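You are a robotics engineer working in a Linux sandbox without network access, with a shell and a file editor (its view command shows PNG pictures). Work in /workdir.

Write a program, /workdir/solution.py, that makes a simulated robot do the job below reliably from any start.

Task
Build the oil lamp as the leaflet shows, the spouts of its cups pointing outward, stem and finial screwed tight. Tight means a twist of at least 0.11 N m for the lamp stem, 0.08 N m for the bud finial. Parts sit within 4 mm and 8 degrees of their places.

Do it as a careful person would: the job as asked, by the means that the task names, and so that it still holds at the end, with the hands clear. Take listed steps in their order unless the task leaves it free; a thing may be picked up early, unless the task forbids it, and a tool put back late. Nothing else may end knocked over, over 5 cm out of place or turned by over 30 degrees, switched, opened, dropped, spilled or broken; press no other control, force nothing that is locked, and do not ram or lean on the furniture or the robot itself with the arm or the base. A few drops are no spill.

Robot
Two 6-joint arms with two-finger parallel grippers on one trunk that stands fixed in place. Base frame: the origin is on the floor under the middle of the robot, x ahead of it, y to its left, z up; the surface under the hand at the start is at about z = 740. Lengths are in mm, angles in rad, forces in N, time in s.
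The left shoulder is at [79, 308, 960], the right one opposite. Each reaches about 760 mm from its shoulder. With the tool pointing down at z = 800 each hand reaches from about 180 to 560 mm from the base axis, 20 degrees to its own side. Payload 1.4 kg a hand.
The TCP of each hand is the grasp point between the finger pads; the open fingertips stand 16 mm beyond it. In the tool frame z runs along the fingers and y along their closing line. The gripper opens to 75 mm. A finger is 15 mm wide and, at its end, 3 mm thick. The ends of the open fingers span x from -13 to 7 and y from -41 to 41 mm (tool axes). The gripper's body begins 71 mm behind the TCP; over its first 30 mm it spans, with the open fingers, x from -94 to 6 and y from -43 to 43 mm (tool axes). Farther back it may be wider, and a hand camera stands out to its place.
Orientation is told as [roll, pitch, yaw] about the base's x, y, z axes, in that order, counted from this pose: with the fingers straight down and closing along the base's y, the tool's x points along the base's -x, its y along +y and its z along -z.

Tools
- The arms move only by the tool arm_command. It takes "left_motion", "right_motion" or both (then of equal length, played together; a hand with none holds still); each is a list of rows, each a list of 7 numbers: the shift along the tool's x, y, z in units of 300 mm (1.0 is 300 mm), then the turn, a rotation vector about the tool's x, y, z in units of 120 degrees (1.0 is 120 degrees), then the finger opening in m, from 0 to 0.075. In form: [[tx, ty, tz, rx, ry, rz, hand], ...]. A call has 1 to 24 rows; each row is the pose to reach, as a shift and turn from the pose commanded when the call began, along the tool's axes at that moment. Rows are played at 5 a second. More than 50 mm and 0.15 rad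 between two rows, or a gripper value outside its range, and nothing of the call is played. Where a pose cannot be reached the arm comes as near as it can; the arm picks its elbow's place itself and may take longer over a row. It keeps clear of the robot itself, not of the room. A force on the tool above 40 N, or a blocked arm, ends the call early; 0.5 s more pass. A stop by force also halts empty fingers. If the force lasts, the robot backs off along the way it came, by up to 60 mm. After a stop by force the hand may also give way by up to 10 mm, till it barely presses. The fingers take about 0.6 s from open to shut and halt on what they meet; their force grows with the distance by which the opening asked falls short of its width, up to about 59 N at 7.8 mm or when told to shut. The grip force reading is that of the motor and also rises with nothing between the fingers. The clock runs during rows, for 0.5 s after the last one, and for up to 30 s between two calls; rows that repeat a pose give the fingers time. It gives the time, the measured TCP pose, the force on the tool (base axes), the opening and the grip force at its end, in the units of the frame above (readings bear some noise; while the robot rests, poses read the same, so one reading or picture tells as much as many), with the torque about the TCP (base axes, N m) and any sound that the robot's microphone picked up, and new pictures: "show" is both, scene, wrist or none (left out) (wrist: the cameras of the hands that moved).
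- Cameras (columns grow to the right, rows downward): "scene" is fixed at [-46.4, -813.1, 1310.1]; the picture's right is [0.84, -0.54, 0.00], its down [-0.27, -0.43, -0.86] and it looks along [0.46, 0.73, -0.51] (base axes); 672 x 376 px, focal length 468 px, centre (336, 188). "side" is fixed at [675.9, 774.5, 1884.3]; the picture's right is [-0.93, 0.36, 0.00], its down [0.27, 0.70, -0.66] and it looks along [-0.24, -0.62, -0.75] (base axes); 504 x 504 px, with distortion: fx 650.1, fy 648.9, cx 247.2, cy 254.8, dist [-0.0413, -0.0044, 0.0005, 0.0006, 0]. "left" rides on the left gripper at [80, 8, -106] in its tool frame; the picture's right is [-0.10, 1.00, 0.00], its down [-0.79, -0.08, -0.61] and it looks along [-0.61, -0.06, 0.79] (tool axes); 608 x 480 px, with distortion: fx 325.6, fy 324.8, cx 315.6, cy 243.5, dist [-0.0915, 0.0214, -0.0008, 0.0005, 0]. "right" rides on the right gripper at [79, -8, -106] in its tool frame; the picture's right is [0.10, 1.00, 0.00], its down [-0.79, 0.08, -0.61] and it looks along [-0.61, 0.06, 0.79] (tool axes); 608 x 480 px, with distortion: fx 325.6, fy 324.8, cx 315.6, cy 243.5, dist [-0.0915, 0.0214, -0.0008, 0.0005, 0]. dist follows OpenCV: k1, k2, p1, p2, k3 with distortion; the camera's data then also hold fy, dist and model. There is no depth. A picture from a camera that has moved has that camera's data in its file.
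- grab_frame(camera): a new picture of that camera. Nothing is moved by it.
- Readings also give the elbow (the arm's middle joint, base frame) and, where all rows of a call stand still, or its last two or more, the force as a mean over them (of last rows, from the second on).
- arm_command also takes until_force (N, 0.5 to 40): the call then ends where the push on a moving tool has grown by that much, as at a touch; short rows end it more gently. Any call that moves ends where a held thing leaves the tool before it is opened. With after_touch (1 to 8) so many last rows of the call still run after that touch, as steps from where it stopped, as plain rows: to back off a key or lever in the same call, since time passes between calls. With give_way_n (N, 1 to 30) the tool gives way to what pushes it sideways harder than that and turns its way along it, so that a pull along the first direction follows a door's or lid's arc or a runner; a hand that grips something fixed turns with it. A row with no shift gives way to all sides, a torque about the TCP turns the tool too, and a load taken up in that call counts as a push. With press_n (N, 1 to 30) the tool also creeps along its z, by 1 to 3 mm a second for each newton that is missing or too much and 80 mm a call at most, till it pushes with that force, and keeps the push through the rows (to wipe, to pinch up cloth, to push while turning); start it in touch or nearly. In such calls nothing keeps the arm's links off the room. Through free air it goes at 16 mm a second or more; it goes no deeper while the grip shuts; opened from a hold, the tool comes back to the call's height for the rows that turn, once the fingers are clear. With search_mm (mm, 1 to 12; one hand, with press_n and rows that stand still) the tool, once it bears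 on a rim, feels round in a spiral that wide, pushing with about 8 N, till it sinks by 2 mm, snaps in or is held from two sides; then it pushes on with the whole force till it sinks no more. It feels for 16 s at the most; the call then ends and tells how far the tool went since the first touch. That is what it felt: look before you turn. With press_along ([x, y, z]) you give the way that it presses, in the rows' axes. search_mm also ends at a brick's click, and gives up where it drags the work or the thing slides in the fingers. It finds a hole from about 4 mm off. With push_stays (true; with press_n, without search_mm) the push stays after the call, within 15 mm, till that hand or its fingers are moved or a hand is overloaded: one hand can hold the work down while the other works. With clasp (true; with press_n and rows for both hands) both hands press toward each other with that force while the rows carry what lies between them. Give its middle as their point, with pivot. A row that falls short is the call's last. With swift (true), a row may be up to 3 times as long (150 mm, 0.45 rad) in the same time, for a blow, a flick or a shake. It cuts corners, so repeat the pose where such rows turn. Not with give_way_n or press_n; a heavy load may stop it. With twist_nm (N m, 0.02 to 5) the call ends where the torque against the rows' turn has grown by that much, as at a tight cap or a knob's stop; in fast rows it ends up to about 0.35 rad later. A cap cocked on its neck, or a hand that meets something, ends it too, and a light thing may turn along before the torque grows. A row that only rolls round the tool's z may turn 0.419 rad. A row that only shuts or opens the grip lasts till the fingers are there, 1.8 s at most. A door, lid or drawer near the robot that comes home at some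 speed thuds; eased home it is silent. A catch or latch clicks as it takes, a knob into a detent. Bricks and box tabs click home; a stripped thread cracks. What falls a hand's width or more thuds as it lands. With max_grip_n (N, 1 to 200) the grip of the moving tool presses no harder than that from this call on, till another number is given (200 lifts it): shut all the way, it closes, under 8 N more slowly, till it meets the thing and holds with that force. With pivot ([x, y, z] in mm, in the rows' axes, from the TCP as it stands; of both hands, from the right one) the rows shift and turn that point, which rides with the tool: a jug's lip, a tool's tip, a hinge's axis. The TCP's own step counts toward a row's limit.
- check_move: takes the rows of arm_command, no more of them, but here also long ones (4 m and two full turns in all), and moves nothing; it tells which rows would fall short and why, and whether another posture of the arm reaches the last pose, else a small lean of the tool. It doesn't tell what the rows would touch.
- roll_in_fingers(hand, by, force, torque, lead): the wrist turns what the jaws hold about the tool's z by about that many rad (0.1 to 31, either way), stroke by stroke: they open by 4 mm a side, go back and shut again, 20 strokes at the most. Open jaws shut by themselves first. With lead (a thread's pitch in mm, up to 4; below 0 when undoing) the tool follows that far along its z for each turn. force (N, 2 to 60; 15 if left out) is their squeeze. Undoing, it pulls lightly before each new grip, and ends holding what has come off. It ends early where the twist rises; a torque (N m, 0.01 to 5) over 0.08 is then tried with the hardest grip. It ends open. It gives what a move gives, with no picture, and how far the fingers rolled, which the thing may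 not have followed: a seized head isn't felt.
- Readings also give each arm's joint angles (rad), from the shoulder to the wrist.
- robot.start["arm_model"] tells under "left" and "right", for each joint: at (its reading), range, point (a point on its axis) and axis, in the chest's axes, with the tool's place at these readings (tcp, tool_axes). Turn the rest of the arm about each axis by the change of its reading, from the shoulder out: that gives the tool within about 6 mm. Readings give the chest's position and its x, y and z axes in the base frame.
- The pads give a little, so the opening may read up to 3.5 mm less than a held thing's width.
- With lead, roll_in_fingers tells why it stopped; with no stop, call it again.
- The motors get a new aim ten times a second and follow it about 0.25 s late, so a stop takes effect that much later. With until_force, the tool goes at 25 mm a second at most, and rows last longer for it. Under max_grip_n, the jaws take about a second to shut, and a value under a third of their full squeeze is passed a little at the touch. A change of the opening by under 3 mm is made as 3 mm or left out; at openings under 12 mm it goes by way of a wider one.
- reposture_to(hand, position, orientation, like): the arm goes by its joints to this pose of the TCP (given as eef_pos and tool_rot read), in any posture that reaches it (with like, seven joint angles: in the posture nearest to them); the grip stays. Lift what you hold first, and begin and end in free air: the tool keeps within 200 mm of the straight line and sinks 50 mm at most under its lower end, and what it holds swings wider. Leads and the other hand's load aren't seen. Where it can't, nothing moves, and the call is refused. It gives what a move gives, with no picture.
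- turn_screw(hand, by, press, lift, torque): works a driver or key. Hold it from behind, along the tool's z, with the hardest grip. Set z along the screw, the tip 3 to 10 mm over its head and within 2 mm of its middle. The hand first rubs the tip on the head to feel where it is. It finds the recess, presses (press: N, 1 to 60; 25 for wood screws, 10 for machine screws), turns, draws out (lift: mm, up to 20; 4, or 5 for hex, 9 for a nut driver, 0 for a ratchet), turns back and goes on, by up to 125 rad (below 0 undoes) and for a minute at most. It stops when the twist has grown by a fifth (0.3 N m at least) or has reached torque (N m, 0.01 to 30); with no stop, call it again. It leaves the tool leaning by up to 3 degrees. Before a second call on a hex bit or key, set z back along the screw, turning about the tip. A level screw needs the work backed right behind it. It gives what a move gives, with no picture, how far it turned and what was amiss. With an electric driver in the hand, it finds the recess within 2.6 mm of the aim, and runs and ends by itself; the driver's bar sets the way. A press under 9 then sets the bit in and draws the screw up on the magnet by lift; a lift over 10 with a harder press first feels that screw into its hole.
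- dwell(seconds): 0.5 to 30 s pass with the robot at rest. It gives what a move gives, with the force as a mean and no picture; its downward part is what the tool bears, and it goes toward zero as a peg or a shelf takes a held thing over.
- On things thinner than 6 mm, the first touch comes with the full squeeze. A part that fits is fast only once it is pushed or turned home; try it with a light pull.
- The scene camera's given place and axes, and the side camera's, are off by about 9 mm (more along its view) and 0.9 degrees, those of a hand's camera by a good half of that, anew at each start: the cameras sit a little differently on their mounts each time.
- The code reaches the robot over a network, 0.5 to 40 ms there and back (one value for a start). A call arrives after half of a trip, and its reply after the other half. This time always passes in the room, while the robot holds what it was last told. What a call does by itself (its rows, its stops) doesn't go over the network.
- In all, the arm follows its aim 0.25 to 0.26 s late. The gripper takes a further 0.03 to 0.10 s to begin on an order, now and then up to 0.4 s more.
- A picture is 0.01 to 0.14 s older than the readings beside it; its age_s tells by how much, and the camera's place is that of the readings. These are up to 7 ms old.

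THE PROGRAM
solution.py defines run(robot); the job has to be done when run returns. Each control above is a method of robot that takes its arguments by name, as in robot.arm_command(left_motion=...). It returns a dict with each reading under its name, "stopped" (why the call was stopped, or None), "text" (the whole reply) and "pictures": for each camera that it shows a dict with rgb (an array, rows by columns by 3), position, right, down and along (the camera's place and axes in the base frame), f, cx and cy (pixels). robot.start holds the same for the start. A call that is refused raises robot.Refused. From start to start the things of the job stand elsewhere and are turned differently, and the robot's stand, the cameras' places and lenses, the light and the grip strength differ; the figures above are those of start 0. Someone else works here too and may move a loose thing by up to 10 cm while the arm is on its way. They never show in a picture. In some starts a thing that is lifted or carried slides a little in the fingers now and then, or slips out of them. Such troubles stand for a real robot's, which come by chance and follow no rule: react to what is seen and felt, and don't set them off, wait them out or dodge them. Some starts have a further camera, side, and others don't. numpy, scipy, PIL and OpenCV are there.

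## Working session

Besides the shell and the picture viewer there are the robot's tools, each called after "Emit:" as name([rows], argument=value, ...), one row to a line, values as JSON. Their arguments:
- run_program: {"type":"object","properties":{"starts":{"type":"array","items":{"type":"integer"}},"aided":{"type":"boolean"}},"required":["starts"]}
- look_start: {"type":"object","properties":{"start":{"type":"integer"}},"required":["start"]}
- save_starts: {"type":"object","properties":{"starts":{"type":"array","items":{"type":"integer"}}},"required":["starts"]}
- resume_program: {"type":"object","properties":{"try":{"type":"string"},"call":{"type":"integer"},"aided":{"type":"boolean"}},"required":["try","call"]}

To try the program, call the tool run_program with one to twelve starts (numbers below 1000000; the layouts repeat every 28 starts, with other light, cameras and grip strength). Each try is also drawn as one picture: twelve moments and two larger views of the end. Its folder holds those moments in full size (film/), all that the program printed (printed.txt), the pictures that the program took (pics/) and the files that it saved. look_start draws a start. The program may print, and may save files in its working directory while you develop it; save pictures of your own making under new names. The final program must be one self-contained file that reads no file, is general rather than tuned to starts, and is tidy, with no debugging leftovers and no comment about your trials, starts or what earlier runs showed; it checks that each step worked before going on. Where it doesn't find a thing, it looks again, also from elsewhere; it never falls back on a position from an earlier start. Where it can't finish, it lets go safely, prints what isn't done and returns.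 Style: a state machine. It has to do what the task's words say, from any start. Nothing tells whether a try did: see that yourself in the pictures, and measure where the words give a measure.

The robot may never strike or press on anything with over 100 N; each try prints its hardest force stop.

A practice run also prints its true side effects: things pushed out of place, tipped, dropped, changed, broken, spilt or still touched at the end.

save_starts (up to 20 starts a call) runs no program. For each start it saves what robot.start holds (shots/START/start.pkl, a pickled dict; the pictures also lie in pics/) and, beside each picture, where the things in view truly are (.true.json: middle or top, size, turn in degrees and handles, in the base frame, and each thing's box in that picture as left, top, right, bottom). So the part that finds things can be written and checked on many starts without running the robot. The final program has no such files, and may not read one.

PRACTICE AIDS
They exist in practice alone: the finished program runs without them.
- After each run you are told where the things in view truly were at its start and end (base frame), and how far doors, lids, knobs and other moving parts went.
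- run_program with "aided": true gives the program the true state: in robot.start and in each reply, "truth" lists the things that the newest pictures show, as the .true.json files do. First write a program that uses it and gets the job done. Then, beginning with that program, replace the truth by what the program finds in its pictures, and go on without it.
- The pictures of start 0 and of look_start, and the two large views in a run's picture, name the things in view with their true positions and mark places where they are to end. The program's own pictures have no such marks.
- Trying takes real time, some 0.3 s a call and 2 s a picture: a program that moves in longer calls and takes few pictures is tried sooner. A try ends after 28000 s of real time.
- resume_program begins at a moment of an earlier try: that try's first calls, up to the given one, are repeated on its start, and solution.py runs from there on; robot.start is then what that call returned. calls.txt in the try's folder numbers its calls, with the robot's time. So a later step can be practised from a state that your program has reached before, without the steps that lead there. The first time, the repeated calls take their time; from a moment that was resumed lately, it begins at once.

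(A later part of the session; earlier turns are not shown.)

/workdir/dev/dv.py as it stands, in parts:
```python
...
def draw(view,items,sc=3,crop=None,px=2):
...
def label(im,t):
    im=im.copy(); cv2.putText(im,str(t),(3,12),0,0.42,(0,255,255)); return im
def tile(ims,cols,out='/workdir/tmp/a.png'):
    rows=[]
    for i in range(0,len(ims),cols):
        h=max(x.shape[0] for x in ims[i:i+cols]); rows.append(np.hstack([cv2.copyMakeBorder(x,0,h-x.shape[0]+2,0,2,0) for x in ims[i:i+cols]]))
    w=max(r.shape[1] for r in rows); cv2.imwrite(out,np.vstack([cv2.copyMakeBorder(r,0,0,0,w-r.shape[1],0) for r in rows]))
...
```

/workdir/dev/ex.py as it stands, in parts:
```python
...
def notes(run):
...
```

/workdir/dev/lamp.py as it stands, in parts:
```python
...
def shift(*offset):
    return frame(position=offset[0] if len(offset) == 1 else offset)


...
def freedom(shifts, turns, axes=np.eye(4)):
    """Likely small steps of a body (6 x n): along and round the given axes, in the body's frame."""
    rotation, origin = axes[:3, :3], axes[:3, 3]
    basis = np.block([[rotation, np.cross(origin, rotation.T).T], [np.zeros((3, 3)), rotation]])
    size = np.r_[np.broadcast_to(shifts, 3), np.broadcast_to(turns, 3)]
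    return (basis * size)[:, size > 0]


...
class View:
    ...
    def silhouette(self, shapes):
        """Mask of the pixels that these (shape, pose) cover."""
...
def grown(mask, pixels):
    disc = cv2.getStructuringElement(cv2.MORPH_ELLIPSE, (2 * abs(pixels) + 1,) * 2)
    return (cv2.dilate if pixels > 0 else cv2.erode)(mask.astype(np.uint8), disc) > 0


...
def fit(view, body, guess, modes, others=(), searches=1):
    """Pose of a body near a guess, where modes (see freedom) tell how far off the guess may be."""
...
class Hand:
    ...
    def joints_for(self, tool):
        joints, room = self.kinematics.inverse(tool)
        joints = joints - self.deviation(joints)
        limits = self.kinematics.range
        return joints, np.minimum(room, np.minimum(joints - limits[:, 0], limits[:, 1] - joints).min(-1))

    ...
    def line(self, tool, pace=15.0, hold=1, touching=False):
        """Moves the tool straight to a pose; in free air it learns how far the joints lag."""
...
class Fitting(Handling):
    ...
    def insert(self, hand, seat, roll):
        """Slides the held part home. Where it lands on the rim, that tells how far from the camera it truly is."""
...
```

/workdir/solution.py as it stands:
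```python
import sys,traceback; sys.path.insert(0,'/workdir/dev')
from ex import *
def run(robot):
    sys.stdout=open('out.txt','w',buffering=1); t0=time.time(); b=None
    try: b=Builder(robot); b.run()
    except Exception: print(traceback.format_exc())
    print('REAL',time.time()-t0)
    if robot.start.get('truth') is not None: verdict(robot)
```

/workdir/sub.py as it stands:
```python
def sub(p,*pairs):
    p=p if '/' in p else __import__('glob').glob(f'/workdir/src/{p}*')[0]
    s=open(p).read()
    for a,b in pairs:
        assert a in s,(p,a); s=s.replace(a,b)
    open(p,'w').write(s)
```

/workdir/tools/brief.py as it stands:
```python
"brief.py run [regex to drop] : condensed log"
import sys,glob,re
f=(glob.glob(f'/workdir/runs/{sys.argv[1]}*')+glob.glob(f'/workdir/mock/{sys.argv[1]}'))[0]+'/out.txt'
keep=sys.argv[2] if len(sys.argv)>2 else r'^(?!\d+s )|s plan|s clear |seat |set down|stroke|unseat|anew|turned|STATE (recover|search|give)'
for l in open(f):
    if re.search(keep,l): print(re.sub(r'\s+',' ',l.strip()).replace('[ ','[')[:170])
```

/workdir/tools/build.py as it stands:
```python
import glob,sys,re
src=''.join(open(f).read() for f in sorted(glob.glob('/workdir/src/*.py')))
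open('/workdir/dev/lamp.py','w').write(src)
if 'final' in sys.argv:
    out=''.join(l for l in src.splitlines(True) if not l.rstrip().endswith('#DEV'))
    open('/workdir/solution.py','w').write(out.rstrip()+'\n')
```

```bash
cd /workdir && grep -B14 "missed the stem" mock/m_start47/out.txt | cut -c1-150; grep -B7 "out of reach" mock/m_start54/out.txt | cut -c1-150
```

```text
112s   miss [ 0.09 -0.23] 0.00 15.19
113s sight#145 0.60 0.66 [3.07 2.76 5.3 ][ 0.33 -0.88 45.06] [0, 0, 0]
114s lamp#146 0.52 1258 [-0.13 0.04 0.16][0.03 0.05 0.04]
114s fitted#147 stem 0 0.66 183 [-0.03 0.  -0.15][ 0.22 -0.08 -0.06]
114s STATE choose
114s STATE tighten
114s stroke stem right 3.00 0.18 1.00
116s lamp#148 0.58 1063 [-0.15 0.15 0.04][ 0.01 0.18 -0.03]
117s at grasp [1.94 3.17 2.11][-0.85 0.51 0. ] [0, 0, 0]
117s grip 23.63
119s lamp#149 0.40 1488 [-0.06 0.18 -0.33][ 0.02 -0.17 -0.07]
119s fitted#150 stem 0 0.09 222 [0.71 0.53 0.39][-1.29 3.04 0.09]
119s screwed 0.39 [-0.06 0.18 -0.33][ 0.02 -0.17 -0.07] [0, 0, np.float64(0.0)] [0, 0, 0]
119s grip 0
tighten: the fingers missed the stem
124s fitted#133 stem 0 0.47 224 [-0.22 -0.08 0.07][-0.01 -0.2  0.19]
124s screwed 0.07 [-0.13 -0.11 -0.09][-0.19 -0.11 -0.07] [0, 0, np.float64(0.0)] [0, 0, 0]
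124s grip 23.48
125s resisted stopped: twist [0, 0, 0.55]
131s lamp#134 0.56 1486 [-0.06 0.02 -0.01][ 0.3  0.09 -12.24]
131s fitted#135 stem 0 0.55 223 [-0.2 -0.  -0.01][ 0.05 -0.17 -0.27]
131s screwed -0.01 [-0.06 0.02 -0.01][ 0.3  0.09 -12.24] [0, 0, np.float64(0.55)] [0, 0, 0]
tighten: out of reach
--
167s plan cup [ 592.86 -290.98  761.7 ] right True -126.00 2.06 0.00 0.00 0.00
167s STATE turn
167s stroke stem left 3.31 0.17 1.00
168s lamp#189 0.56 1501 [ 0.71 -0.04 0.5 ][-0.12 -0.03 -0.09]
169s at grasp [0.15 0.04 1.2 ][-0.01 -0.  -0.05] [0, 0, 0]
169s grip 23.52
170s swept [0, 0, np.float64(0.55)] [0, 0, 0]
turn: out of reach
```

```bash
cd /workdir && python - <<'E'
from sub import sub
sub('60',("""        \"\"\"Opens the fingers and draws them back.\"\"\"
""","""        \"\"\"Opens the fingers and draws them back, as far as the arm can.\"\"\"
"""),
("""        hand.line(hand.tool @ shift(0, 0, -42), 10, hold=2)
""","""        way = hand.tool @ shift(np.outer(np.arange(0, 43, 6), -Z))
        hand.line(way[np.cumprod(hand.joints_for(way[1:])[1] > 0).sum()], 10, hold=2)
"""))
E
python tools/build.py; cat solution.py | head -3
```

```text
import sys,traceback; sys.path.insert(0,'/workdir/dev')
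from ex import *
def run(robot):
```

Emit:
run_program(starts=[103,82,71,57,40,49])

```text
start 103: the program ran to its end; ended at 580 s after 421 calls; force stops 0; side effects: none; picture: runs/042_start103/film.png
truly, at the start (base frame, mm): lamp arm middle [699.0, -156.0, 780.0], turned -45.0 degrees; oil cup middle [171.0, -662.0, 754.0], turned -59.0 degrees; lamp arm middle [669.0, -185.0, 780.0], turned -45.0 degrees; oil cup middle [487.0, -475.0, 762.0], turned -136.0 degrees; lamp arm middle [639.0, -215.0, 780.0], turned -45.0 degrees; oil cup middle [94.0, -529.0, 762.0], turned -154.0 degrees; lamp arm middle [610.0, -245.0, 780.0], turned -45.0 degrees; oil cup middle [223.0, -408.0, 762.0], turned -139.0 degrees; lamp arm middle [580.0, -274.0, 780.0], turned -45.0 degrees; oil cup middle [277.0, -309.0, 762.0], turned -53.0 degrees; locking collar middle [571.0, -65.0, 757.0], turned 12.0 degrees; top dish middle [287.0, -618.0, 761.0], turned -145.0 degrees; lamp stem middle [555.0, -499.0, 754.0], turned -15.0 degrees; bud finial middle [232.0, -692.0, 758.0], turned -121.0 degrees; oil lamp base middle [442.0, -371.0, 805.0], turned -135.0 degrees; red felt board middle [435.0, -364.0, 762.0], turned -135.0 degrees
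truly, at the end (base frame, mm): lamp arm middle [699.0, -156.0, 780.0], turned -45.0 degrees; oil cup middle [171.0, -662.0, 754.0], turned -59.0 degrees; lamp arm middle [386.0, -378.0, 821.0], turned -176.0 degrees; oil cup middle [366.0, -535.0, 762.0], turned -166.0 degrees; lamp arm middle [430.0, -432.0, 821.0], turned -104.0 degrees; oil cup middle [94.0, -529.0, 762.0], turned -154.0 degrees; lamp arm middle [490.0, -336.0, 821.0], turned 40.0 degrees; oil cup middle [223.0, -408.0, 762.0], turned -139.0 degrees; lamp arm middle [495.0, -406.0, 821.0], turned -32.0 degrees; oil cup middle [277.0, -309.0, 762.0], turned -53.0 degrees; locking collar middle [571.0, -65.0, 757.0], turned 13.0 degrees; top dish middle [287.0, -618.0, 761.0], turned -145.0 degrees; lamp stem middle [238.0, -530.0, 761.0], turned 62.0 degrees; bud finial middle [235.0, -694.0, 758.0], turned -93.0 degrees; oil lamp base middle [445.0, -374.0, 805.0], turned -122.0 degrees; red felt board middle [435.0, -364.0, 762.0], turned -135.0 degrees

start 82: the program ran to its end; ended at 1840 s after 1234 calls; force stops 1, the hardest at 40 N; side effects: none; picture: runs/042_start82/film.png
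truly, at the start (base frame, mm): lamp arm middle [554.0, 334.0, 780.0], turned 0.0 degrees; oil cup middle [704.0, -191.0, 756.0], turned -89.0 degrees; lamp arm middle [554.0, 292.0, 780.0], turned 0.0 degrees; oil cup middle [374.0, 42.0, 762.0], turned 145.0 degrees; lamp arm middle [554.0, 250.0, 780.0], turned 0.0 degrees; oil cup middle [635.0, -97.0, 762.0], turned 17.0 degrees; lamp arm middle [554.0, 208.0, 780.0], turned 0.0 degrees; oil cup middle [416.0, -389.0, 753.0], turned 22.0 degrees; lamp arm middle [554.0, 166.0, 780.0], turned 0.0 degrees; oil cup middle [686.0, -355.0, 758.0], turned -149.0 degrees; locking collar middle [468.0, 181.0, 757.0], turned 87.0 degrees; top dish middle [509.0, -155.0, 761.0], turned 34.0 degrees; lamp stem middle [379.0, 172.0, 760.0], turned 54.0 degrees; bud finial middle [497.0, -253.0, 760.0], turned 168.0 degrees; red pill case middle [430.0, 625.0, 749.0], turned 90.0 degrees; brass paperweight middle [520.0, 625.0, 748.0], turned 100.0 degrees
truly, at the end (base frame, mm): lamp arm middle [437.0, 105.0, 821.0], turned 78.0 degrees; oil cup middle [464.0, -42.0, 844.0], turned -67.0 degrees; lamp arm middle [483.0, 53.0, 821.0], turned 6.0 degrees; oil cup middle [520.0, 57.0, 844.0], turned 6.0 degrees; lamp arm middle [373.0, 77.0, 821.0], turned 150.0 degrees; oil cup middle [340.0, 96.0, 844.0], turned 149.0 degrees; lamp arm middle [380.0, 8.0, 821.0], turned -138.0 degrees; oil cup middle [444.0, 142.0, 844.0], turned 78.0 degrees; lamp arm middle [448.0, -7.0, 821.0], turned -66.0 degrees; oil cup middle [352.0, -18.0, 844.0], turned -139.0 degrees; locking collar middle [425.0, 47.0, 844.0], turned -175.0 degrees; top dish middle [425.0, 48.0, 921.0], turned -28.0 degrees; lamp stem middle [424.0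, 47.0, 897.0], turned -160.0 degrees; bud finial middle [522.0, -275.0, 760.0], turned 2.0 degrees; red pill case middle [430.0, 625.0, 749.0], turned 90.0 degrees; brass paperweight middle [520.0, 625.0, 748.0], turned 100.0 degrees
truly, parts that move: brown mailer right front ear turns from 90 (shut) to 0 (open) degrees: -0 at the start, -0 to -0 on the way, -0 at the end

start 71: the program ran to its end; ended at 1488 s after 945 calls; force stops 0; side effects: none; picture: runs/042_start71/film.png
truly, at the start (base frame, mm): lamp arm middle [504.0, 384.0, 780.0], turned 0.0 degrees; oil cup middle [305.0, -346.0, 753.0], turned -146.0 degrees; lamp arm middle [504.0, 342.0, 780.0], turned 0.0 degrees; oil cup middle [434.0, -322.0, 762.0], turned -81.0 degrees; lamp arm middle [504.0, 300.0, 780.0], turned 0.0 degrees; oil cup middle [469.0, -188.0, 762.0], turned 127.0 degrees; lamp arm middle [504.0, 258.0, 780.0], turned 0.0 degrees; oil cup middle [601.0, -155.0, 762.0], turned 170.0 degrees; lamp arm middle [504.0, 216.0, 780.0], turned 0.0 degrees; oil cup middle [340.0, -24.0, 762.0], turned 92.0 degrees; locking collar middle [599.0, 38.0, 757.0], turned 73.0 degrees; top dish middle [635.0, -272.0, 758.0], turned -120.0 degrees; lamp stem middle [392.0, 248.0, 760.0], turned 73.0 degrees; bud finial middle [479.0, -101.0, 760.0], turned -37.0 degrees; oil lamp base middle [475.0, 50.0, 805.0], turned -90.0 degrees; red felt board middle [465.0, 50.0, 762.0], turned -90.0 degrees
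truly, at the end (base frame, mm): lamp arm middle [406.0, 34.0, 821.0], turned -91.0 degrees; oil cup middle [405.0, -3.0, 844.0], turned -91.0 degrees; lamp arm middle [443.0, 140.0, 821.0], turned 53.0 degrees; oil cup middle [351.0, 173.0, 844.0], turned 125.0 degrees; lamp arm middle [463.0, 74.0, 821.0], turned -19.0 degrees; oil cup middle [314.0, 65.0, 844.0], turned -163.0 degrees; lamp arm middle [373.0, 142.0, 821.0], turned 125.0 degrees; oil cup middle [466.0, 171.0, 844.0], turned 53.0 degrees; lamp arm middle [351.0, 76.0, 821.0], turned -163.0 degrees; oil cup middle [499.0, 62.0, 844.0], turned -19.0 degrees; locking collar middle [407.0, 93.0, 844.0], turned -6.0 degrees; top dish middle [407.0, 94.0, 920.0], turned -17.0 degrees; lamp stem middle [407.0, 93.0, 897.0], turned -117.0 degrees; bud finial middle [407.0, 93.0, 954.0], turned 128.0 degrees; red pill case middle [380.0, 675.0, 749.0], turned 90.0 degrees; brass paperweight middle [470.0, 675.0, 748.0], turned 100.0 degrees

start 57: the program ran to its end; ended at 1407 s after 935 calls; force stops 0; side effects: none; picture: runs/042_start57/film.png
truly, at the start (base frame, mm): lamp arm middle [504.0, 384.0, 780.0], turned 0.0 degrees; oil cup middle [590.0, -65.0, 762.0], turned 84.0 degrees; lamp arm middle [504.0, 342.0, 780.0], turned 0.0 degrees; oil cup middle [435.0, -62.0, 762.0], turned -88.0 degrees; lamp arm middle [504.0, 300.0, 780.0], turned 0.0 degrees; oil cup middle [449.0, -242.0, 762.0], turned -124.0 degrees; lamp arm middle [504.0, 258.0, 780.0], turned 0.0 degrees; oil cup middle [379.0, -140.0, 762.0], turned 116.0 degrees; lamp arm middle [504.0, 216.0, 780.0], turned 0.0 degrees; oil cup middle [387.0, -345.0, 753.0], turned -177.0 degrees; locking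 collar middle [589.0, 149.0, 757.0], turned -25.0 degrees; top dish middle [607.0, -264.0, 761.0], turned 177.0 degrees; lamp stem middle [706.0, 324.0, 752.0], turned 33.0 degrees; bud finial middle [364.0, 85.0, 760.0], turned 111.0 degrees; red pill case middle [380.0, 675.0, 749.0], turned 90.0 degrees; brass paperweight middle [470.0, 675.0, 748.0], turned 100.0 degrees
truly, at the end (base frame, mm): lamp arm middle [426.0, 67.0, 821.0], turned 7.0 degrees; oil cup middle [464.0, 71.0, 844.0], turned 6.0 degrees; lamp arm middle [316.0, 87.0, 821.0], turned 151.0 degrees; oil cup middle [386.0, 154.0, 844.0], turned 80.0 degrees; lamp arm middle [325.0, 18.0, 821.0], turned -137.0 degrees; oil cup middle [283.0, 106.0, 844.0], turned 151.0 degrees; lamp arm middle [393.0, 5.0, 821.0], turned -65.0 degrees; oil cup middle [297.0, -7.0, 844.0], turned -137.0 degrees; lamp arm middle [379.0, 117.0, 821.0], turned 79.0 degrees; oil cup middle [408.0, -29.0, 844.0], turned -65.0 degrees; locking collar middle [368.0, 60.0, 844.0], turned -134.0 degrees; top dish middle [367.0, 60.0, 920.0], turned -146.0 degrees; lamp stem middle [368.0, 59.0, 897.0], turned 175.0 degrees; bud finial middle [368.0, 59.0, 954.0], turned 108.0 degrees; red pill case middle [380.0, 675.0, 749.0], turned 90.0 degrees; brass paperweight middle [470.0, 675.0, 748.0], turned 100.0 degrees

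start 40: the program ran to its end; ended at 1681 s after 1179 calls; force stops 0; side effects: none; picture: runs/042_start40/film.png
truly, at the start (base frame, mm): lamp arm middle [454.0, 334.0, 780.0], turned 0.0 degrees; oil cup middle [518.0, -365.0, 762.0], turned -85.0 degrees; lamp arm middle [454.0, 292.0, 780.0], turned 0.0 degrees; oil cup middle [374.0, -387.0, 753.0], turned -116.0 degrees; lamp arm middle [454.0, 250.0, 780.0], turned 0.0 degrees; oil cup middle [570.0, -130.0, 762.0], turned -37.0 degrees; lamp arm middle [454.0, 208.0, 780.0], turned 0.0 degrees; oil cup middle [543.0, -52.0, 762.0], turned 18.0 degrees; lamp arm middle [454.0, 166.0, 780.0], turned 0.0 degrees; oil cup middle [331.0, -183.0, 762.0], turned 39.0 degrees; locking collar middle [313.0, 102.0, 757.0], turned 151.0 degrees; top dish middle [598.0, -278.0, 755.0], turned 4.0 degrees; lamp stem middle [588.0, 89.0, 756.0], turned -49.0 degrees; bud finial middle [307.0, 20.0, 760.0], turned -81.0 degrees; oil lamp base middle [425.0, 0.0, 805.0], turned -90.0 degrees; red felt board middle [415.0, 0.0, 762.0], turned -90.0 degrees
truly, at the end (base frame, mm): lamp arm middle [333.0, -91.0, 821.0], turned -89.0 degrees; oil cup middle [425.0, -60.0, 844.0], turned -17.0 degrees; lamp arm middle [298.0, 16.0, 821.0], turned 127.0 degrees; oil cup middle [334.0, -129.0, 844.0], turned -90.0 degrees; lamp arm middle [389.0, -49.0, 821.0], turned -17.0 degrees; oil cup middle [389.0, 47.0, 844.0], turned 55.0 degrees; lamp arm middle [367.0, 17.0, 821.0], turned 55.0 degrees; oil cup middle [276.0, 46.0, 844.0], turned 127.0 degrees; lamp arm middle [277.0, -50.0, 821.0], turned -161.0 degrees; oil cup middle [241.0, -63.0, 844.0], turned -162.0 degrees; locking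 collar middle [332.0, -31.0, 844.0], turned 32.0 degrees; top dish middle [333.0, -31.0, 920.0], turned 46.0 degrees; lamp stem middle [333.0, -31.0, 897.0], turned -16.0 degrees; bud finial middle [333.0, -31.0, 954.0], turned -95.0 degrees; red pill case middle [330.0, 625.0, 749.0], turned 90.0 degrees; brass paperweight middle [420.0, 625.0, 748.0], turned 100.0 degrees

start 49: the program ran to its end; ended at 1704 s after 1056 calls; force stops 0; side effects: none; picture: runs/042_start49/film.png
truly, at the start (base frame, mm): lamp arm middle [504.0, 384.0, 780.0], turned 0.0 degrees; oil cup middle [345.0, 83.0, 762.0], turned -131.0 degrees; lamp arm middle [504.0, 342.0, 780.0], turned 0.0 degrees; oil cup middle [525.0, -218.0, 762.0], turned 105.0 degrees; lamp arm middle [504.0, 300.0, 780.0], turned 0.0 degrees; oil cup middle [580.0, -352.0, 754.0], turned -170.0 degrees; lamp arm middle [504.0, 258.0, 780.0], turned 0.0 degrees; oil cup middle [593.0, -34.0, 762.0], turned 98.0 degrees; lamp arm middle [504.0, 216.0, 780.0], turned 0.0 degrees; oil cup middle [344.0, -30.0, 762.0], turned -55.0 degrees; locking collar middle [600.0, 380.0, 757.0], turned -175.0 degrees; top dish middle [400.0, -296.0, 761.0], turned 76.0 degrees; lamp stem middle [532.0, -62.0, 761.0], turned -128.0 degrees; bud finial middle [607.0, 27.0, 760.0], turned 9.0 degrees; red pill case middle [380.0, 675.0, 749.0], turned 90.0 degrees; brass paperweight middle [470.0, 675.0, 748.0], turned 100.0 degrees
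truly, at the end (base frame, mm): lamp arm middle [421.0, 0.0, 821.0], turned -41.0 degrees; oil cup middle [355.0, 134.0, 844.0], turned 103.0 degrees; lamp arm middle [427.0, 70.0, 821.0], turned 31.0 degrees; oil cup middle [339.0, -50.0, 844.0], turned -113.0 degrees; lamp arm middle [354.0, -15.0, 821.0], turned -113.0 degrees; oil cup middle [450.0, -24.0, 844.0], turned -39.0 degrees; lamp arm middle [363.0, 97.0, 821.0], turned 103.0 degrees; oil cup middle [280.0, 48.0, 844.0], turned 175.0 degrees; lamp arm middle [318.0, 45.0, 821.0], turned 175.0 degrees; oil cup middle [460.0, 89.0, 844.0], turned 31.0 degrees; locking collar middle [376.0, 40.0, 844.0], turned 69.0 degrees; top dish middle [376.0, 40.0, 920.0], turned 92.0 degrees; lamp stem middle [377.0, 39.0, 897.0], turned 100.0 degrees; bud finial middle [377.0, 39.0, 954.0], turned 11.0 degrees
```

```bash
cd /workdir; for s in 103 82 71 57 40 49; do echo == $s; python tools/brief.py 042_start$s '^(?!\d+s )'; done; python tools/brief.py 042_start103 | tail -22
```

```text
== 103
mount: stopped in row 5 (right hand): the held thing left the tool; the commanded pose is now the measured one
the arm has fallen
pick: the arm is not where it was
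pick: the arm is not where it was
pick: the arm is not where it was
pick: the arm is not where it was
pick: the arm is not where it was
pick: the arm is not where it was
pick: the arm is not where it was
pick: the arm is not where it was
pick: the arm is not where it was
pick: the arm is not where it was
Not done: 1 x arm not fitted; 1 x collar not fitted; 1 x stem not fitted; 5 x cup not fitted; 1 x dish not fitted; 1 x finial not fitted
REAL 446.22456073760986
== 82
pick: stopped in row 6 (left hand): the held thing left the tool; the commanded pose is now the measured one
the arm has fallen
pick: the cup is not where it was
pick: the cup is not where it was
lay_down: the cup is not where it was
pick: the fingers missed the cup
mount: stopped in row 6 (right hand): the held thing left the tool; the commanded pose is now the measured one
the cup has fallen
Not done: 1 x finial not fitted
REAL 1386.136142730713
== 71
pick: the cup is not where it was
The lamp is built.
REAL 1105.7808847427368
== 57
pick: the stem is not where it was
The lamp is built.
REAL 1052.9289281368256
== 40
plan: no hand can take the dish as it lies
mount: the lamp is not where it was
mount: the lamp is not where it was
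The lamp is built.
REAL 1295.9360167980194
== 49
pick: the fingers missed the collar
pick: the cup is not where it was
The lamp is built.
REAL 1247.432133436203
pick: the arm is not where it was
77s STATE recover
80s plan arm [696.57 -146.39 778.76] right False 0.00 7.70 3.07 1.60 0.00
pick: the arm is not where it was
80s STATE recover
83s plan arm [696.89 -145.46 779.04] right False 0.00 8.72 4.07 1.59 0.00
pick: the arm is not where it was
83s STATE recover
86s plan arm [696.61 -145.3 778.94] right False 0.00 9.68 5.08 1.63 0.00
pick: the arm is not where it was
87s STATE recover
89s plan arm [697.02 -145.74 779.08] right False 0.00 10.73 6.07 1.67 0.00
pick: the arm is not where it was
90s STATE recover
92s plan arm [696.95 -146.64 779.1 ] right False 0.00 11.66 7.08 1.69 0.00
pick: the arm is not where it was
93s STATE recover
96s plan arm [696.92 -145.77 779.02] right False 0.00 12.75 8.06 1.68 0.00
pick: the arm is not where it was
96s STATE give_up
Not done: 1 x arm not fitted; 1 x collar not fitted; 1 x stem not fitted; 5 x cup not fitted; 1 x dish not fitted; 1 x finial not fitted
REAL 446.22456073760986
```

```bash
cd /workdir && cat tools/nv.py; grep -n -m1 -B14 -A12 "arm is not where" runs/042_start103/out.txt | cut -c1-170; grep -E "examine|refind|anew" runs/042_start103/out.txt | tail -22 | cut -c1-130
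```

```text
"nv.py run cols scale crop|auto|all idx... : draw noted views"
import sys,glob; sys.path.insert(0,'/workdir/dev')
from ex import *
import lamp
V=notes(sys.argv[1]); cols=int(sys.argv[2]); sc=float(sys.argv[3]); crop=sys.argv[4] if sys.argv[4] in('auto','all') else list(map(int,sys.argv[4].split(',')))
idx=[k for a in sys.argv[5:] for k in (range(*map(int,a.split(':'))) if ':' in a else [int(a)])] or range(len(V))
ims=[]
for i in idx:
    if i>=len(V): continue
    v=V[i](); ims.append(label(draw(v,[(getattr(lamp,n),M) for n,M in v.d['items'] if n],sc,crop,3),f"{i} {v.d['tag']}"))
tile(ims,cols)
258-61s     tap [0.   3.15 0.  ] [-2.2   2.25 -0.46] [17.5 13.  19. ]
259-61s     tap [2.91 0.   0.  ] [ 2.64 -0.26  0.22] [17.  16.5 19. ]
260-61s sight#116 0.59 0.48 [-0.04 3.16 25.92][0.46 0.25 0.01] [-1.1, 0.4, 0.0]
261-61s   miss [0.34 0.3 ] -0.02 10.52
262-61s     moving [-0.73 0.2  0.04][ 0.04 -0.21 -0.09]
263-61s sight#117 0.57 0.49 [ 1.32 -0.  0.13][-0.54 -0.37 0.18] [0.9, -2.5, 6.2]
264-62s lamp#118 0.58 1015 [0.61 1.61 1.47][ 0.1 -0.08 0.04]
265-62s fitted#119 arm 3 0.62 206 [ 0.19 -0.07 -0. ][0.66 1.6 0.03]
266-62s STATE choose
267-62s STATE plan
268-62s plan arm [ 665.58 -175.48  779.21] right False 0.00 3.27 0.02 0.24 0.00
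269-62s STATE pick
270-63s examine#120 arm 0.45 [ 1.36 0.26 -0.51][-0.49 0.26 -0.49]
271-63s refind#121 arm 0.30 471 [ 1.7 -0.65 0.17][-0.08 0.17 -0.22]
272:pick: the arm is not where it was
273-63s STATE recover
274-63s lamp#122 0.59 811 [-2.3 -0.37 -1.72][ 0.07 -0.06 -0.02]
275-63s     moving [ 0.59 -0.1 -0.15][-0.03 0.02 -0.25]
276-64s lamp#123 0.61 893 [ 1.17 -0.28 0.11][-0.04 -0.08 0.35]
277-64s fitted#124 arm 4 0.56 180 [ 0.24 0.01 -0.03][ 0.32 1.51 -0.03]
278-64s fitted#125 arm 0 0.59 154 [-0.3 -0.19 -0.55][-0.37 1.75 -0.52]
279-64s fitted#126 arm 3 0.61 241 [ 0.17 0.11 -0.21][ 0.69 0.84 -0.52]
280-64s STATE choose
281-64s STATE plan
282-65s plan arm [ 695.15 -144.79  778.34] left True 18.00 3.77 0.37 0.25 0.00
283-65s STATE turn
284-65s stroke arm right 3.20 3.47 1.00
63s examine#120 arm 0.45 [ 1.36 0.26 -0.51][-0.49 0.26 -0.49]
63s refind#121 arm 0.30 471 [ 1.7 -0.65 0.17][-0.08 0.17 -0.22]
67s examine#129 arm 0.55 [-2.26 1.12 1.64][0.99 0.27 1.57]
67s refind#130 arm 0.48 403 [-0.23 -0.84 -0.17][ 0.06 -0.  -0.35]
70s examine#142 arm 0.48 [ 3.37 -0.71 1.05][-0.37 0.06 -0.84]
71s refind#143 arm 0.31 471 [ 0.02 0.08 -0.34][-0.1 -0.1 -0.25]
73s examine#150 arm 0.50 [-1.98 1.56 -0.39][-0.16 -0.12 -0.14]
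74s refind#151 arm 0.31 484 [ 1.83 -1.45 -0.05][-0.17 0.01 -0.11]
77s examine#158 arm 0.49 [ 0.72 -0.26 -0.21][-0.17 -0.01 -0.04]
77s refind#159 arm 0.31 475 [ 0.79 -1.16 0.01][ 0.09 0.04 -0.08]
80s examine#166 arm 0.48 [-0.44 0.87 0.27][0.11 0.01 0.01]
80s refind#167 arm 0.29 465 [ 1.56 -2.18 -0.03][0.02 0.14 0. ]
83s examine#174 arm 0.50 [-0.31 -0.13 -0.12][ 0.1 -0.02 0.06]
83s refind#175 arm 0.31 476 [ 1.52 -2.03 0.25][-0.06 0.2  0.06]
87s examine#182 arm 0.50 [0.59 0.04 0.16][-0.14 0.01 -0.07]
87s refind#183 arm 0.29 475 [ 0.97 -2.65 0.13][-0.02 0.22 0.39]
90s examine#190 arm 0.49 [ 0.59 -0.67 0.03][ 0.24 -0.01 -0.05]
90s refind#191 arm 0.30 473 [ 0.44 -1.28 -0.23][-0.11 0.12 0.11]
93s examine#198 arm 0.49 [-0.63 0.56 -0.08][-0.37 0.02 0.08]
93s refind#199 arm 0.30 482 [ 1.4 -1.74 0.27][ 0.24 0.17 -0.09]
96s examine#206 arm 0.48 [ 0.83 -0.6  0.11][ 0.43 0.02 -0.09]
96s refind#207 arm 0.30 474 [ 0.51 -1.36 -0.09][-0.3  0.05 -0.04]
```

```bash
cd /workdir && python tools/nv.py 042_start103 2 2 auto 142 143 206 207
```

```text
(no output)
```

View /workdir/tmp/a.png

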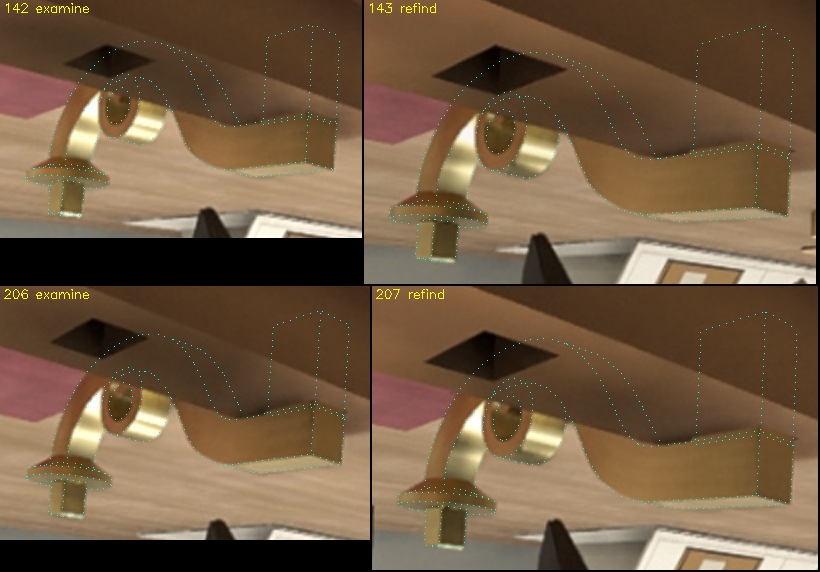

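```bash
cd /workdir && python tools/brief.py 042_start82 '^(?!\d+s )|s plan|s clear |seat |set down|unseat|anew|retilt|replan|STATE (search|give)' | tail -75 | cut -c1-140
```

```text
274s plan finial [499.91 -281.81 755.73] right False 0.00 5.19 2.44 0.48 0.00
275s anew#485 finial 0.29 [498.83 -265.55 772.66] 28.52
277s set down finial right [498.99 -260.96 760. ] 90.00 1.96 78
278s anew#490 finial 0.20 [501.09 -268.15 769.23] 50.41
279s plan finial [502.61 -283.35 755.69] right False 0.00 5.25 2.62 0.48 0.00
280s anew#492 finial 0.20 [501.16 -265.73 769.9 ] 48.93
282s set down finial right [498.99 -260.96 760. ] 90.00 1.67 78
283s anew#497 finial 0.19 [504.01 -269.37 768.08] 50.95
285s plan finial [505.78 -283.79 755.86] right False 0.00 5.03 2.37 0.48 0.00
285s anew#499 finial 0.19 [503.04 -265.34 768.93] 48.12
287s set down finial right [498.99 -260.96 760. ] 90.00 1.67 78
288s anew#504 finial 0.20 [500.05 -267.66 769.83] 48.75
290s plan finial [501.71 -282.42 756.24] right False 0.00 4.62 2.11 0.48 0.01
290s anew#506 finial 0.19 [499.23 -264.69 768.73] 48.32
292s set down finial right [498.99 -260.96 759.99] 90.00 1.67 78
293s anew#511 finial 0.20 [499.95 -269.44 769.32] 48.10
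295s plan finial [501.4 -284.19 755.83] right False 0.00 5.07 2.87 0.48 0.00
295s anew#513 finial 0.18 [498.85 -265.59 769.02] 48.43
297s set down finial right [498.99 -260.96 759.99] 90.00 2.14 78
298s anew#518 finial 0.21 [499.51 -267.62 769.22] 50.85
300s plan finial [501.33 -282.53 755.71] right False 0.00 5.21 3.19 0.48 0.00
301s anew#520 finial 0.19 [499.77 -264.58 770.53] 48.43
302s set down finial right [498.99 -260.96 759.99] 90.00 1.67 78
303s anew#525 finial 0.19 [498.79 -267.83 770.26] 49.89
305s plan finial [498.59 -282.85 755.89] right False 0.00 5.01 2.72 0.48 0.00
306s anew#527 finial 0.22 [496.55 -265.31 768.6 ] 47.47
307s set down finial right [498.99 -260.96 759.99] 90.00 1.67 78
308s anew#532 finial 0.19 [499.02 -268.23 769.12] 50.87
310s plan finial [500.86 -282.92 756.09] right False 0.00 4.78 2.67 0.48 0.01
311s anew#534 finial 0.19 [500.35 -264.66 769.47] 47.90
312s set down finial right [498.99 -260.96 759.99] 90.00 1.67 78
313s anew#539 finial 0.21 [501.11 -268.16 768.5 ] 50.54
315s plan finial [502.65 -282.82 755.81] right False 0.00 5.09 3.39 0.48 0.00
316s anew#541 finial 0.20 [500.33 -265.25 768.31] 50.06
317s set down finial right [498.99 -260.96 759.98] 90.00 2.12 78
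318s anew#546 finial 0.19 [499.87 -268.4 769.89] 50.74
320s plan finial [501.75 -283.48 756.03] right False 0.00 4.85 3.33 0.48 0.00
321s anew#548 finial 0.19 [500.16 -265.04 769.59] 48.37
322s set down finial right [498.99 -260.96 759.98] 90.00 1.67 78
323s anew#553 finial 0.26 [497.91 -268.57 770.9 ] 29.44
325s plan finial [500.34 -281.88 755.91] right False 0.00 4.98 3.91 0.48 0.02
325s anew#555 finial 0.21 [498.84 -264.27 769.3 ] 48.59
327s set down finial right [498.99 -260.96 759.97] 90.00 1.67 78
328s anew#560 finial 0.19 [499.08 -274.65 771.04] 1.11
330s plan finial [498.82 -283.03 755.84] right False 0.00 5.05 4.03 0.48 0.00
330s anew#562 finial 0.21 [498.76 -272.12 769.52] 0.60
332s set down finial right [498.99 -260.96 759.97] 90.00 1.67 78
333s anew#567 finial 0.23 [498.39 -271.2 770.63] 39.52
334s plan finial [499.56 -282.85 755.38] right False 0.00 5.66 5.20 0.48 0.00
335s anew#569 finial 0.19 [497.68 -265.56 769.41] 50.99
337s set down finial right [498.99 -260.96 759.96] 90.00 1.67 78
337s anew#574 finial 0.28 [499.01 -270.67 770.56] 28.99
339s plan finial [500.76 -282.69 755.75] right False 0.00 5.17 5.10 0.48 0.00
340s anew#576 finial 0.19 [498.53 -264.19 768.66] 48.46
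341s set down finial right [498.99 -260.96 759.95] 90.00 1.67 78
342s anew#581 finial 0.19 [499.96 -266.88 768.39] 51.18
343s plan finial [501.57 -281.34 756.22] right False 0.00 4.64 4.86 0.48 0.00
344s anew#583 finial 0.19 [499.78 -263.74 769.91] 50.42
346s set down finial right [498.99 -260.96 759.92] 90.00 1.77 78
347s anew#588 finial 0.27 [502.54 -282.2 760.64] 88.40
348s plan finial [503.48 -283.33 756.14] right False 0.00 4.72 5.82 0.48 0.00
349s anew#590 finial 0.26 [502.87 -268.16 771.04] 30.44
350s set down finial right [498.99 -260.96 759.91] 90.00 1.67 78
351s anew#595 finial 0.20 [500.68 -268.57 769.8 ] 49.32
352s plan finial [502.45 -283.63 755.74] right False 0.00 5.19 6.14 0.48 0.00
353s anew#597 finial 0.20 [500.48 -265.6 769.7 ] 48.37
354s set down finial right [498.99 -260.96 759.92] 90.00 1.67 78
355s anew#602 finial 0.19 [498.55 -267.18 769.98] 49.72
356s plan finial [500.51 -282.31 755.73] right False 0.00 5.19 6.23 0.48 0.00
357s anew#604 finial 0.20 [498.97 -264.25 768.28] 50.00
359s set down finial right [498.99 -260.96 759.92] 90.00 1.67 78
360s anew#609 finial 0.20 [500.82 -268.92 768.82] 50.78
360s STATE give_up
Not done: 1 x finial not fitted
REAL 1386.136142730713
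```

```bash
cd /workdir && grep -n "finial" runs/042_start82/out.txt | head -8 | cut -c1-150; grep -A22 "^279s plan finial" runs/042_start82/out.txt | cut -c1-150; python tools/nv.py 042_start82 4 2 auto 483 484 486 487 488 489 491 493
```

```text
42:18s part#16 finial 0.41 [ 483.43 -261.48  759.39] 91.11 -113.85 555.49
61:22s part#31 finial 0.23 [579.46 297.   759.84] 89.53 177.87 423.30
62:22s part#32 finial 0.00 [466.77 175.11 758.7 ] 90.11 -143.74 144.10
704:165s anew#327 finial 0.19 [ 659.24 -372.8   756.26] 89.41
739:184s anew#342 finial 0.14 [ 663.3  -352.02  759.66] 89.34
751:190s anew#348 finial 0.32 [ 397.65 -201.91  760.85] 76.57
1004:246s plan finial [ 483.43 -261.48  759.39] right False 0.00 3.48 0.00 0.48 0.02
1006:247s examine#450 finial 0.46 [ 6.92 6.69 -2.43][-1.66 -1.5 -0.06]
279s plan finial [ 502.61 -283.35  755.69] right False 0.00 5.25 2.62 0.48 0.00
279s STATE pick
279s examine#491 finial 0.48 [ 0.85 -0.58 -2.22][-0.61 -0.18 -0.09]
280s anew#492 finial 0.20 [ 501.16 -265.73  769.9 ] 48.93
280s refind#493 finial 0.55 112 [ 1.85 -0.33 -0.88][0.12 0.02 0. ]
280s at grasp [-1.  1.42 0.93][-0.3 -0.02 -0.15] [0.3, -0.2, 2.1]
280s grip 20.70
280s held#494 0.57 0.57 117 [ 0.57 -0.01 0.99][-0.09 0.2 -1.87]
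280s STATE lay_down
282s set down finial right [ 498.99 -260.96  760.  ] 90.00 1.67 78
282s     moving [ 0.36 -0.77 -0.23][0.27 0.18 0. ]
282s held#495 0.56 0.56 116 [-0.04 0.03 0.11][-0.12 0.02 -0.17]
282s down [3.55 1.66 1.46][ 0.29 -0.05 0.5 ] [-0.9, 0.5, 1.2]
282s examine#496 finial 0.46 [ 1.11 5.12 -0.15][-0.04 -0.82 -0.19]
283s anew#497 finial 0.19 [ 504.01 -269.37  768.08] 50.95
283s STATE choose
283s STATE plan
285s plan finial [ 505.78 -283.79  755.86] right False 0.00 5.03 2.37 0.48 0.00
285s STATE pick
285s     moving [ 0.52 -0.22 -0.81][ 0.09 0.  -0.06]
285s examine#498 finial 0.49 [ 2.31 -1.41 -3.11][-0.59 0.01 0.04]
285s anew#499 finial 0.19 [ 503.04 -265.34  768.93] 48.12
285s refind#500 finial 0.56 112 [ 1.15 0.68 -0.31][ 0.22 -0.11 0.01]
```

View /workdir/tmp/a.png

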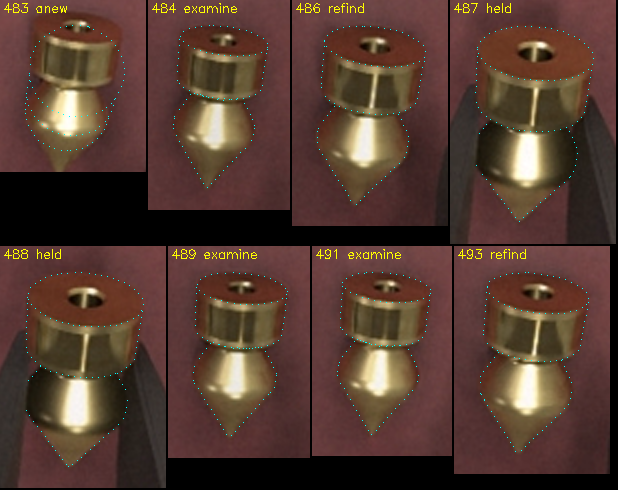

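```bash
cd /workdir && for s in 82 71 57 40 49; do echo == $s; grep -B4 -E "^(pick|lay_down|mount|plan): (the|no)" runs/042_start$s/out.txt | grep -v -E "STATE|moving|tap" | sed 's/  */ /g' | cut -c1-135; done
```

```text
== 82
144s plan cup [ 632.7 -108.67 770.79] right True 0.00 2.34 0.16 0.00 0.00
144s examine#298 cup 0.15 [-6.57 -8.5 -3.57][-0.7 -1.24 13.68]
145s retilt#299 cup 0.15 0.28 [ 620.3 -110.77 765.93] 58.72 40.92
pick: the cup is not where it was
--
162s examine#325 cup 0.14 [ 0.9 5.72 -4.09][ 4.74 -3.41 -1.24]
163s retilt#326 cup 0.14 0.39 [ 668.23 -367.54 746.27] 28.66 0.58
165s anew#327 finial 0.19 [ 659.24 -372.8 756.26] 89.41
pick: the cup is not where it was
--
186s down [ 2.94 -1.09 -5.19][-0.51 -0.18 0.12] [0.3, 0.1, 1.8]
187s examine#346 cup 0.20 [ 1.97 -6.14 -2.39][-1.15 6.3 -9.35]
188s retilt#347 cup 0.20 0.36 [ 406.32 -228.19 760.12] 0.49 -41.42
190s anew#348 finial 0.32 [ 397.65 -201.91 760.85] 76.57
lay_down: the cup is not where it was
--
194s examine#354 cup 0.61 [-1.51 -0.28 0.9 ][ 0.04 -0.65 0.87]
194s refind#355 cup 0.56 126 [-1.01 1.58 1.64][-0.03 0.09 -0.01]
194s at grasp [-26.48 1.76 -12.09][-0.6 -4.38 0.67] [-30.2, -5.2, 7.1]
194s grip 55.50
pick: the fingers missed the cup
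== 71
115s examine#254 cup 0.08 [12.55 -0.95 5.31][-1.3 4.25 -7.83]
116s retilt#255 cup 0.08 0.25 [328.65 -9.95 780.31] 26.28 127.83
119s retilt#256 cup 0.40 0.38 [327.17 54.97 753.34] 3.81 -122.20
119s anew#257 cup 0.40 [329.13 62.63 759.61] 22.42
pick: the cup is not where it was
== 57
65s plan stem [383.78 349.6 797.3 ] left True 0.00 0.00 0.00 0.00 0.00
65s examine#142 stem 0.29 [ 1.87 -1.42 -3.29][ 0.95 0.93 -1.51]
66s anew#143 stem 0.36 [386.78 352.69 792.31] 32.53
pick: the stem is not where it was
== 40
163s spout [ 0. -40.12 -29.34 -30.58]
163s plan dish [ 589.36 -280.2 749.82] left True 0.00 inf inf 0.17 0.00
plan: no hand can take the dish as it lies
--
179s held#379 0.55 0.55 129 [-0.1 0.04 -0.13][-0.54 0.21 1.28]
179s lamp#380 0.38 331 [-0.57 0.18 -0.02][-0.55 0.21 1.74]
179s lamp#381 0.30 509 [ 0.36 0.04 -0.01][ 0.33 0.03 -0.48]
179s lamp#382 0.30 503 [ 0.58 -0.4 -0.08][ 0.21 0. -0.39]
mount: the lamp is not where it was
--
183s sight#395 0.30 0.54 [ 0.23 -0.37 19.42][ -0.28 0.32 -29.72] [-1.2, 1.4, -2.2]
183s miss [0.01 0.22] 0.00 10.82
183s lamp#396 0.29 632 [-0.78 -0.52 0.88][-0.11 -0.19 -0.1 ]
184s lamp#397 0.29 633 [-0.77 -0.54 0.9 ][-0.13 -0.2 -0.1 ]
mount: the lamp is not where it was
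== 49
52s refind#112 collar 0.70 233 [ 0.16 -0.04 -0.06][-0.19 -0.02 0.14]
52s at grasp [-0.18 1.56 0.43][-0.26 -0.13 0.01] [-7.4, -1.3, 1.6]
52s grip 21.40
pick: the fingers missed the collar
--
126s route 12 3 2
126s examine#243 cup 0.00 [ 2.04 -0.81 0.44][ 0.38 -0.24 -4.05]
127s retilt#244 cup 0.00 0.00 [ 592.5 -241.27 770.01] 41.21 2.84
pick: the cup is not where it was
```

```bash
cd /workdir && python - <<'E'
import sys; sys.path.insert(0,'/workdir/dev')
from ex import *
import lamp
ims=[]
for run,idx in (('042_start82',[298,325,326,346,347,355]),('042_start71',[254,256]),('042_start57',[142]),('042_start49',[112,243]),('042_start40',[397])):
    V=notes(run)
    for i in idx:
        v=V[i](); ims.append(label(draw(v,[(getattr(lamp,n),M) for n,M in v.d['items'] if n],0.62,[0,0,608,400],2),f"{run[-2:]} {i} {v.d['tag']}"))
tile(ims,4)
E
```

```text
(no output)
```

View /workdir/tmp/a.png

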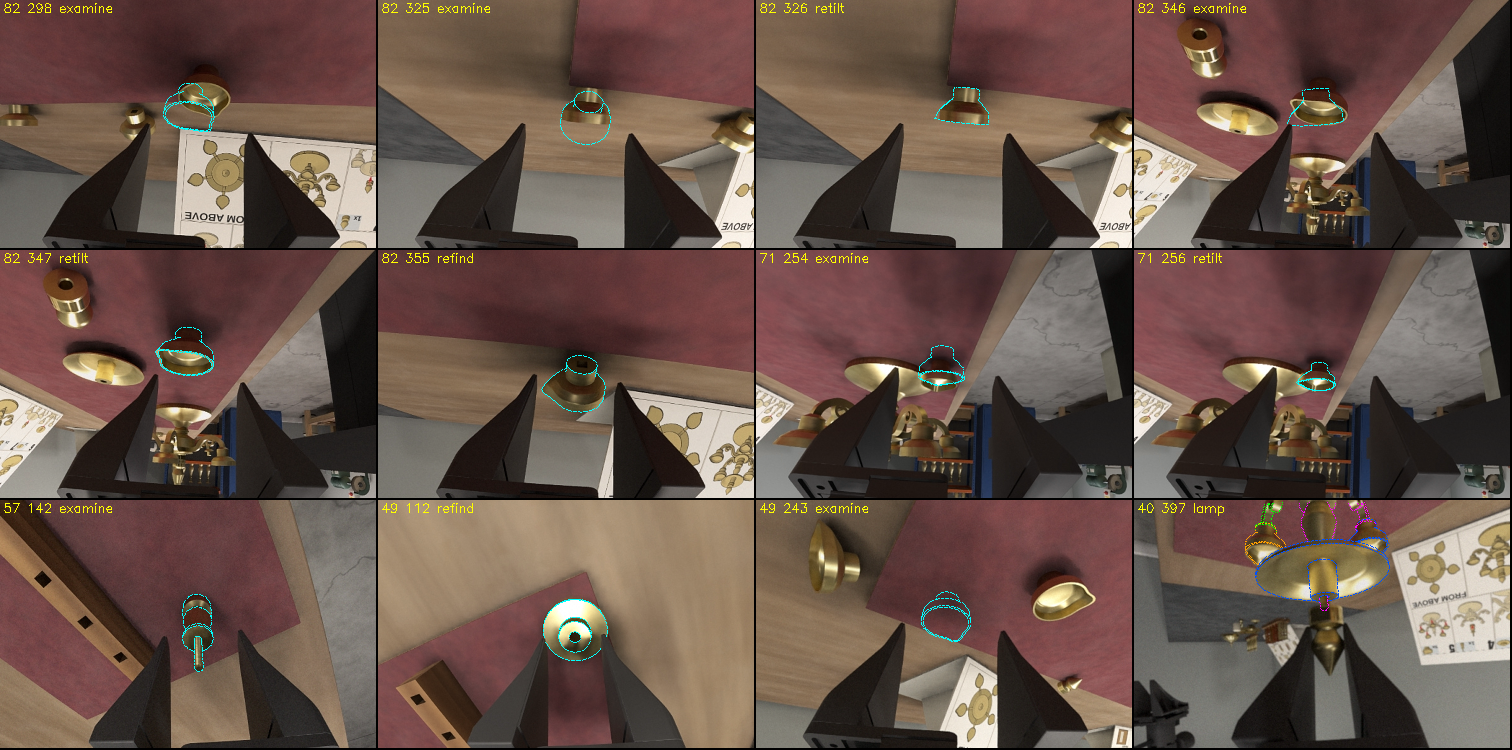

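```bash
cd /workdir && python - <<'E'
import sys; sys.path.insert(0,'/workdir/dev')
from ex import *
import lamp
ims=[]
for run,idx in (('042_start82',[326,347,484]),('042_start71',[256]),('042_start57',[142]),('042_start103',[142])):
    V=notes(run)
    for i in idx:
        v=V[i](); items=[(getattr(lamp,n),M) for n,M in v.d['items'] if n]; m=v.materials; s=grown(v.silhouette(items),-1); ring=grown(s,14)&~grown(s,5)&~m.hidden
        y=v.yellow-(np.median(v.yellow[m.felt])+.02 if m.felt.sum()>5000 else 0)
        q=lambda k:' '.join(str(np.percentile(a[k],[10,50,90]).round(2)) for a in (v.red,y,v.light)) if k.any() else ''
        print(run[-2:],i,'metal',m.metal[s].mean().round(2),'score',round(fit(v,*items[0],freedom(.3,.005),(),0).score,2),'| non-metal',q(s&~m.metal),'| ring',q(ring))
        mir=(y>0.17)&(v.red>0.4)&~m.hidden
        im=v.rgb.copy(); im[mir&~m.metal]=(0,255,0); im[m.metal]=(255,255,0); ims.append(cv2.resize(im[:350],None,fx=.8,fy=.8)[...,::-1] if 0 else cv2.resize(im[:350],None,fx=.8,fy=.8))
tile(ims,3)
E
```

```text
82 326 metal 0.76 score 0.47 | non-metal [0.19 0.51 0.64] [0.25 0.4  0.62] [ 26.84  32.77 106.44] | ring [0.18 0.19 0.41] [-0.02  0.2   0.23] [ 32.33 108.85 126.45]
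82 347 metal 0.57 score 0.62 | non-metal [0.53 0.61 0.73] [0.23 0.31 0.37] [16.4  31.94 37.5 ] | ring [0.36 0.44 0.48] [-0.04 -0.02  0.  ] [27.3  68.13 75.57]
82 484 metal 0.73 score 0.59 | non-metal [0.3  0.53 0.61] [0.18 0.26 0.32] [40.59 45.08 64.51] | ring [0.42 0.45 0.49] [-0.04 -0.02 -0.01] [49.92 56.24 63.62]
71 256 metal 0.78 score 0.4 | non-metal [0.51 0.6  0.68] [0.3  0.34 0.38] [16.55 20.49 40.13] | ring [0.11 0.34 0.45] [-0.03  0.    0.35] [ 25.6   75.97 130.49]
57 142 metal 0.58 score 0.45 | non-metal [0.17 0.57 0.64] [0.22 0.32 0.39] [29.76 37.08 43.17] | ring [0.18 0.41 0.45] [-0.05 -0.02  0.17] [43.41 53.64 91.89]
03 142 metal 0.76 score 0.33 | non-metal [0.19 0.27 0.3 ] [0.26 0.3  0.33] [ 25.58  60.11 126.56] | ring [0.16 0.18 0.35] [0.17 0.21 0.39] [ 52.67 117.73 155.48]
```

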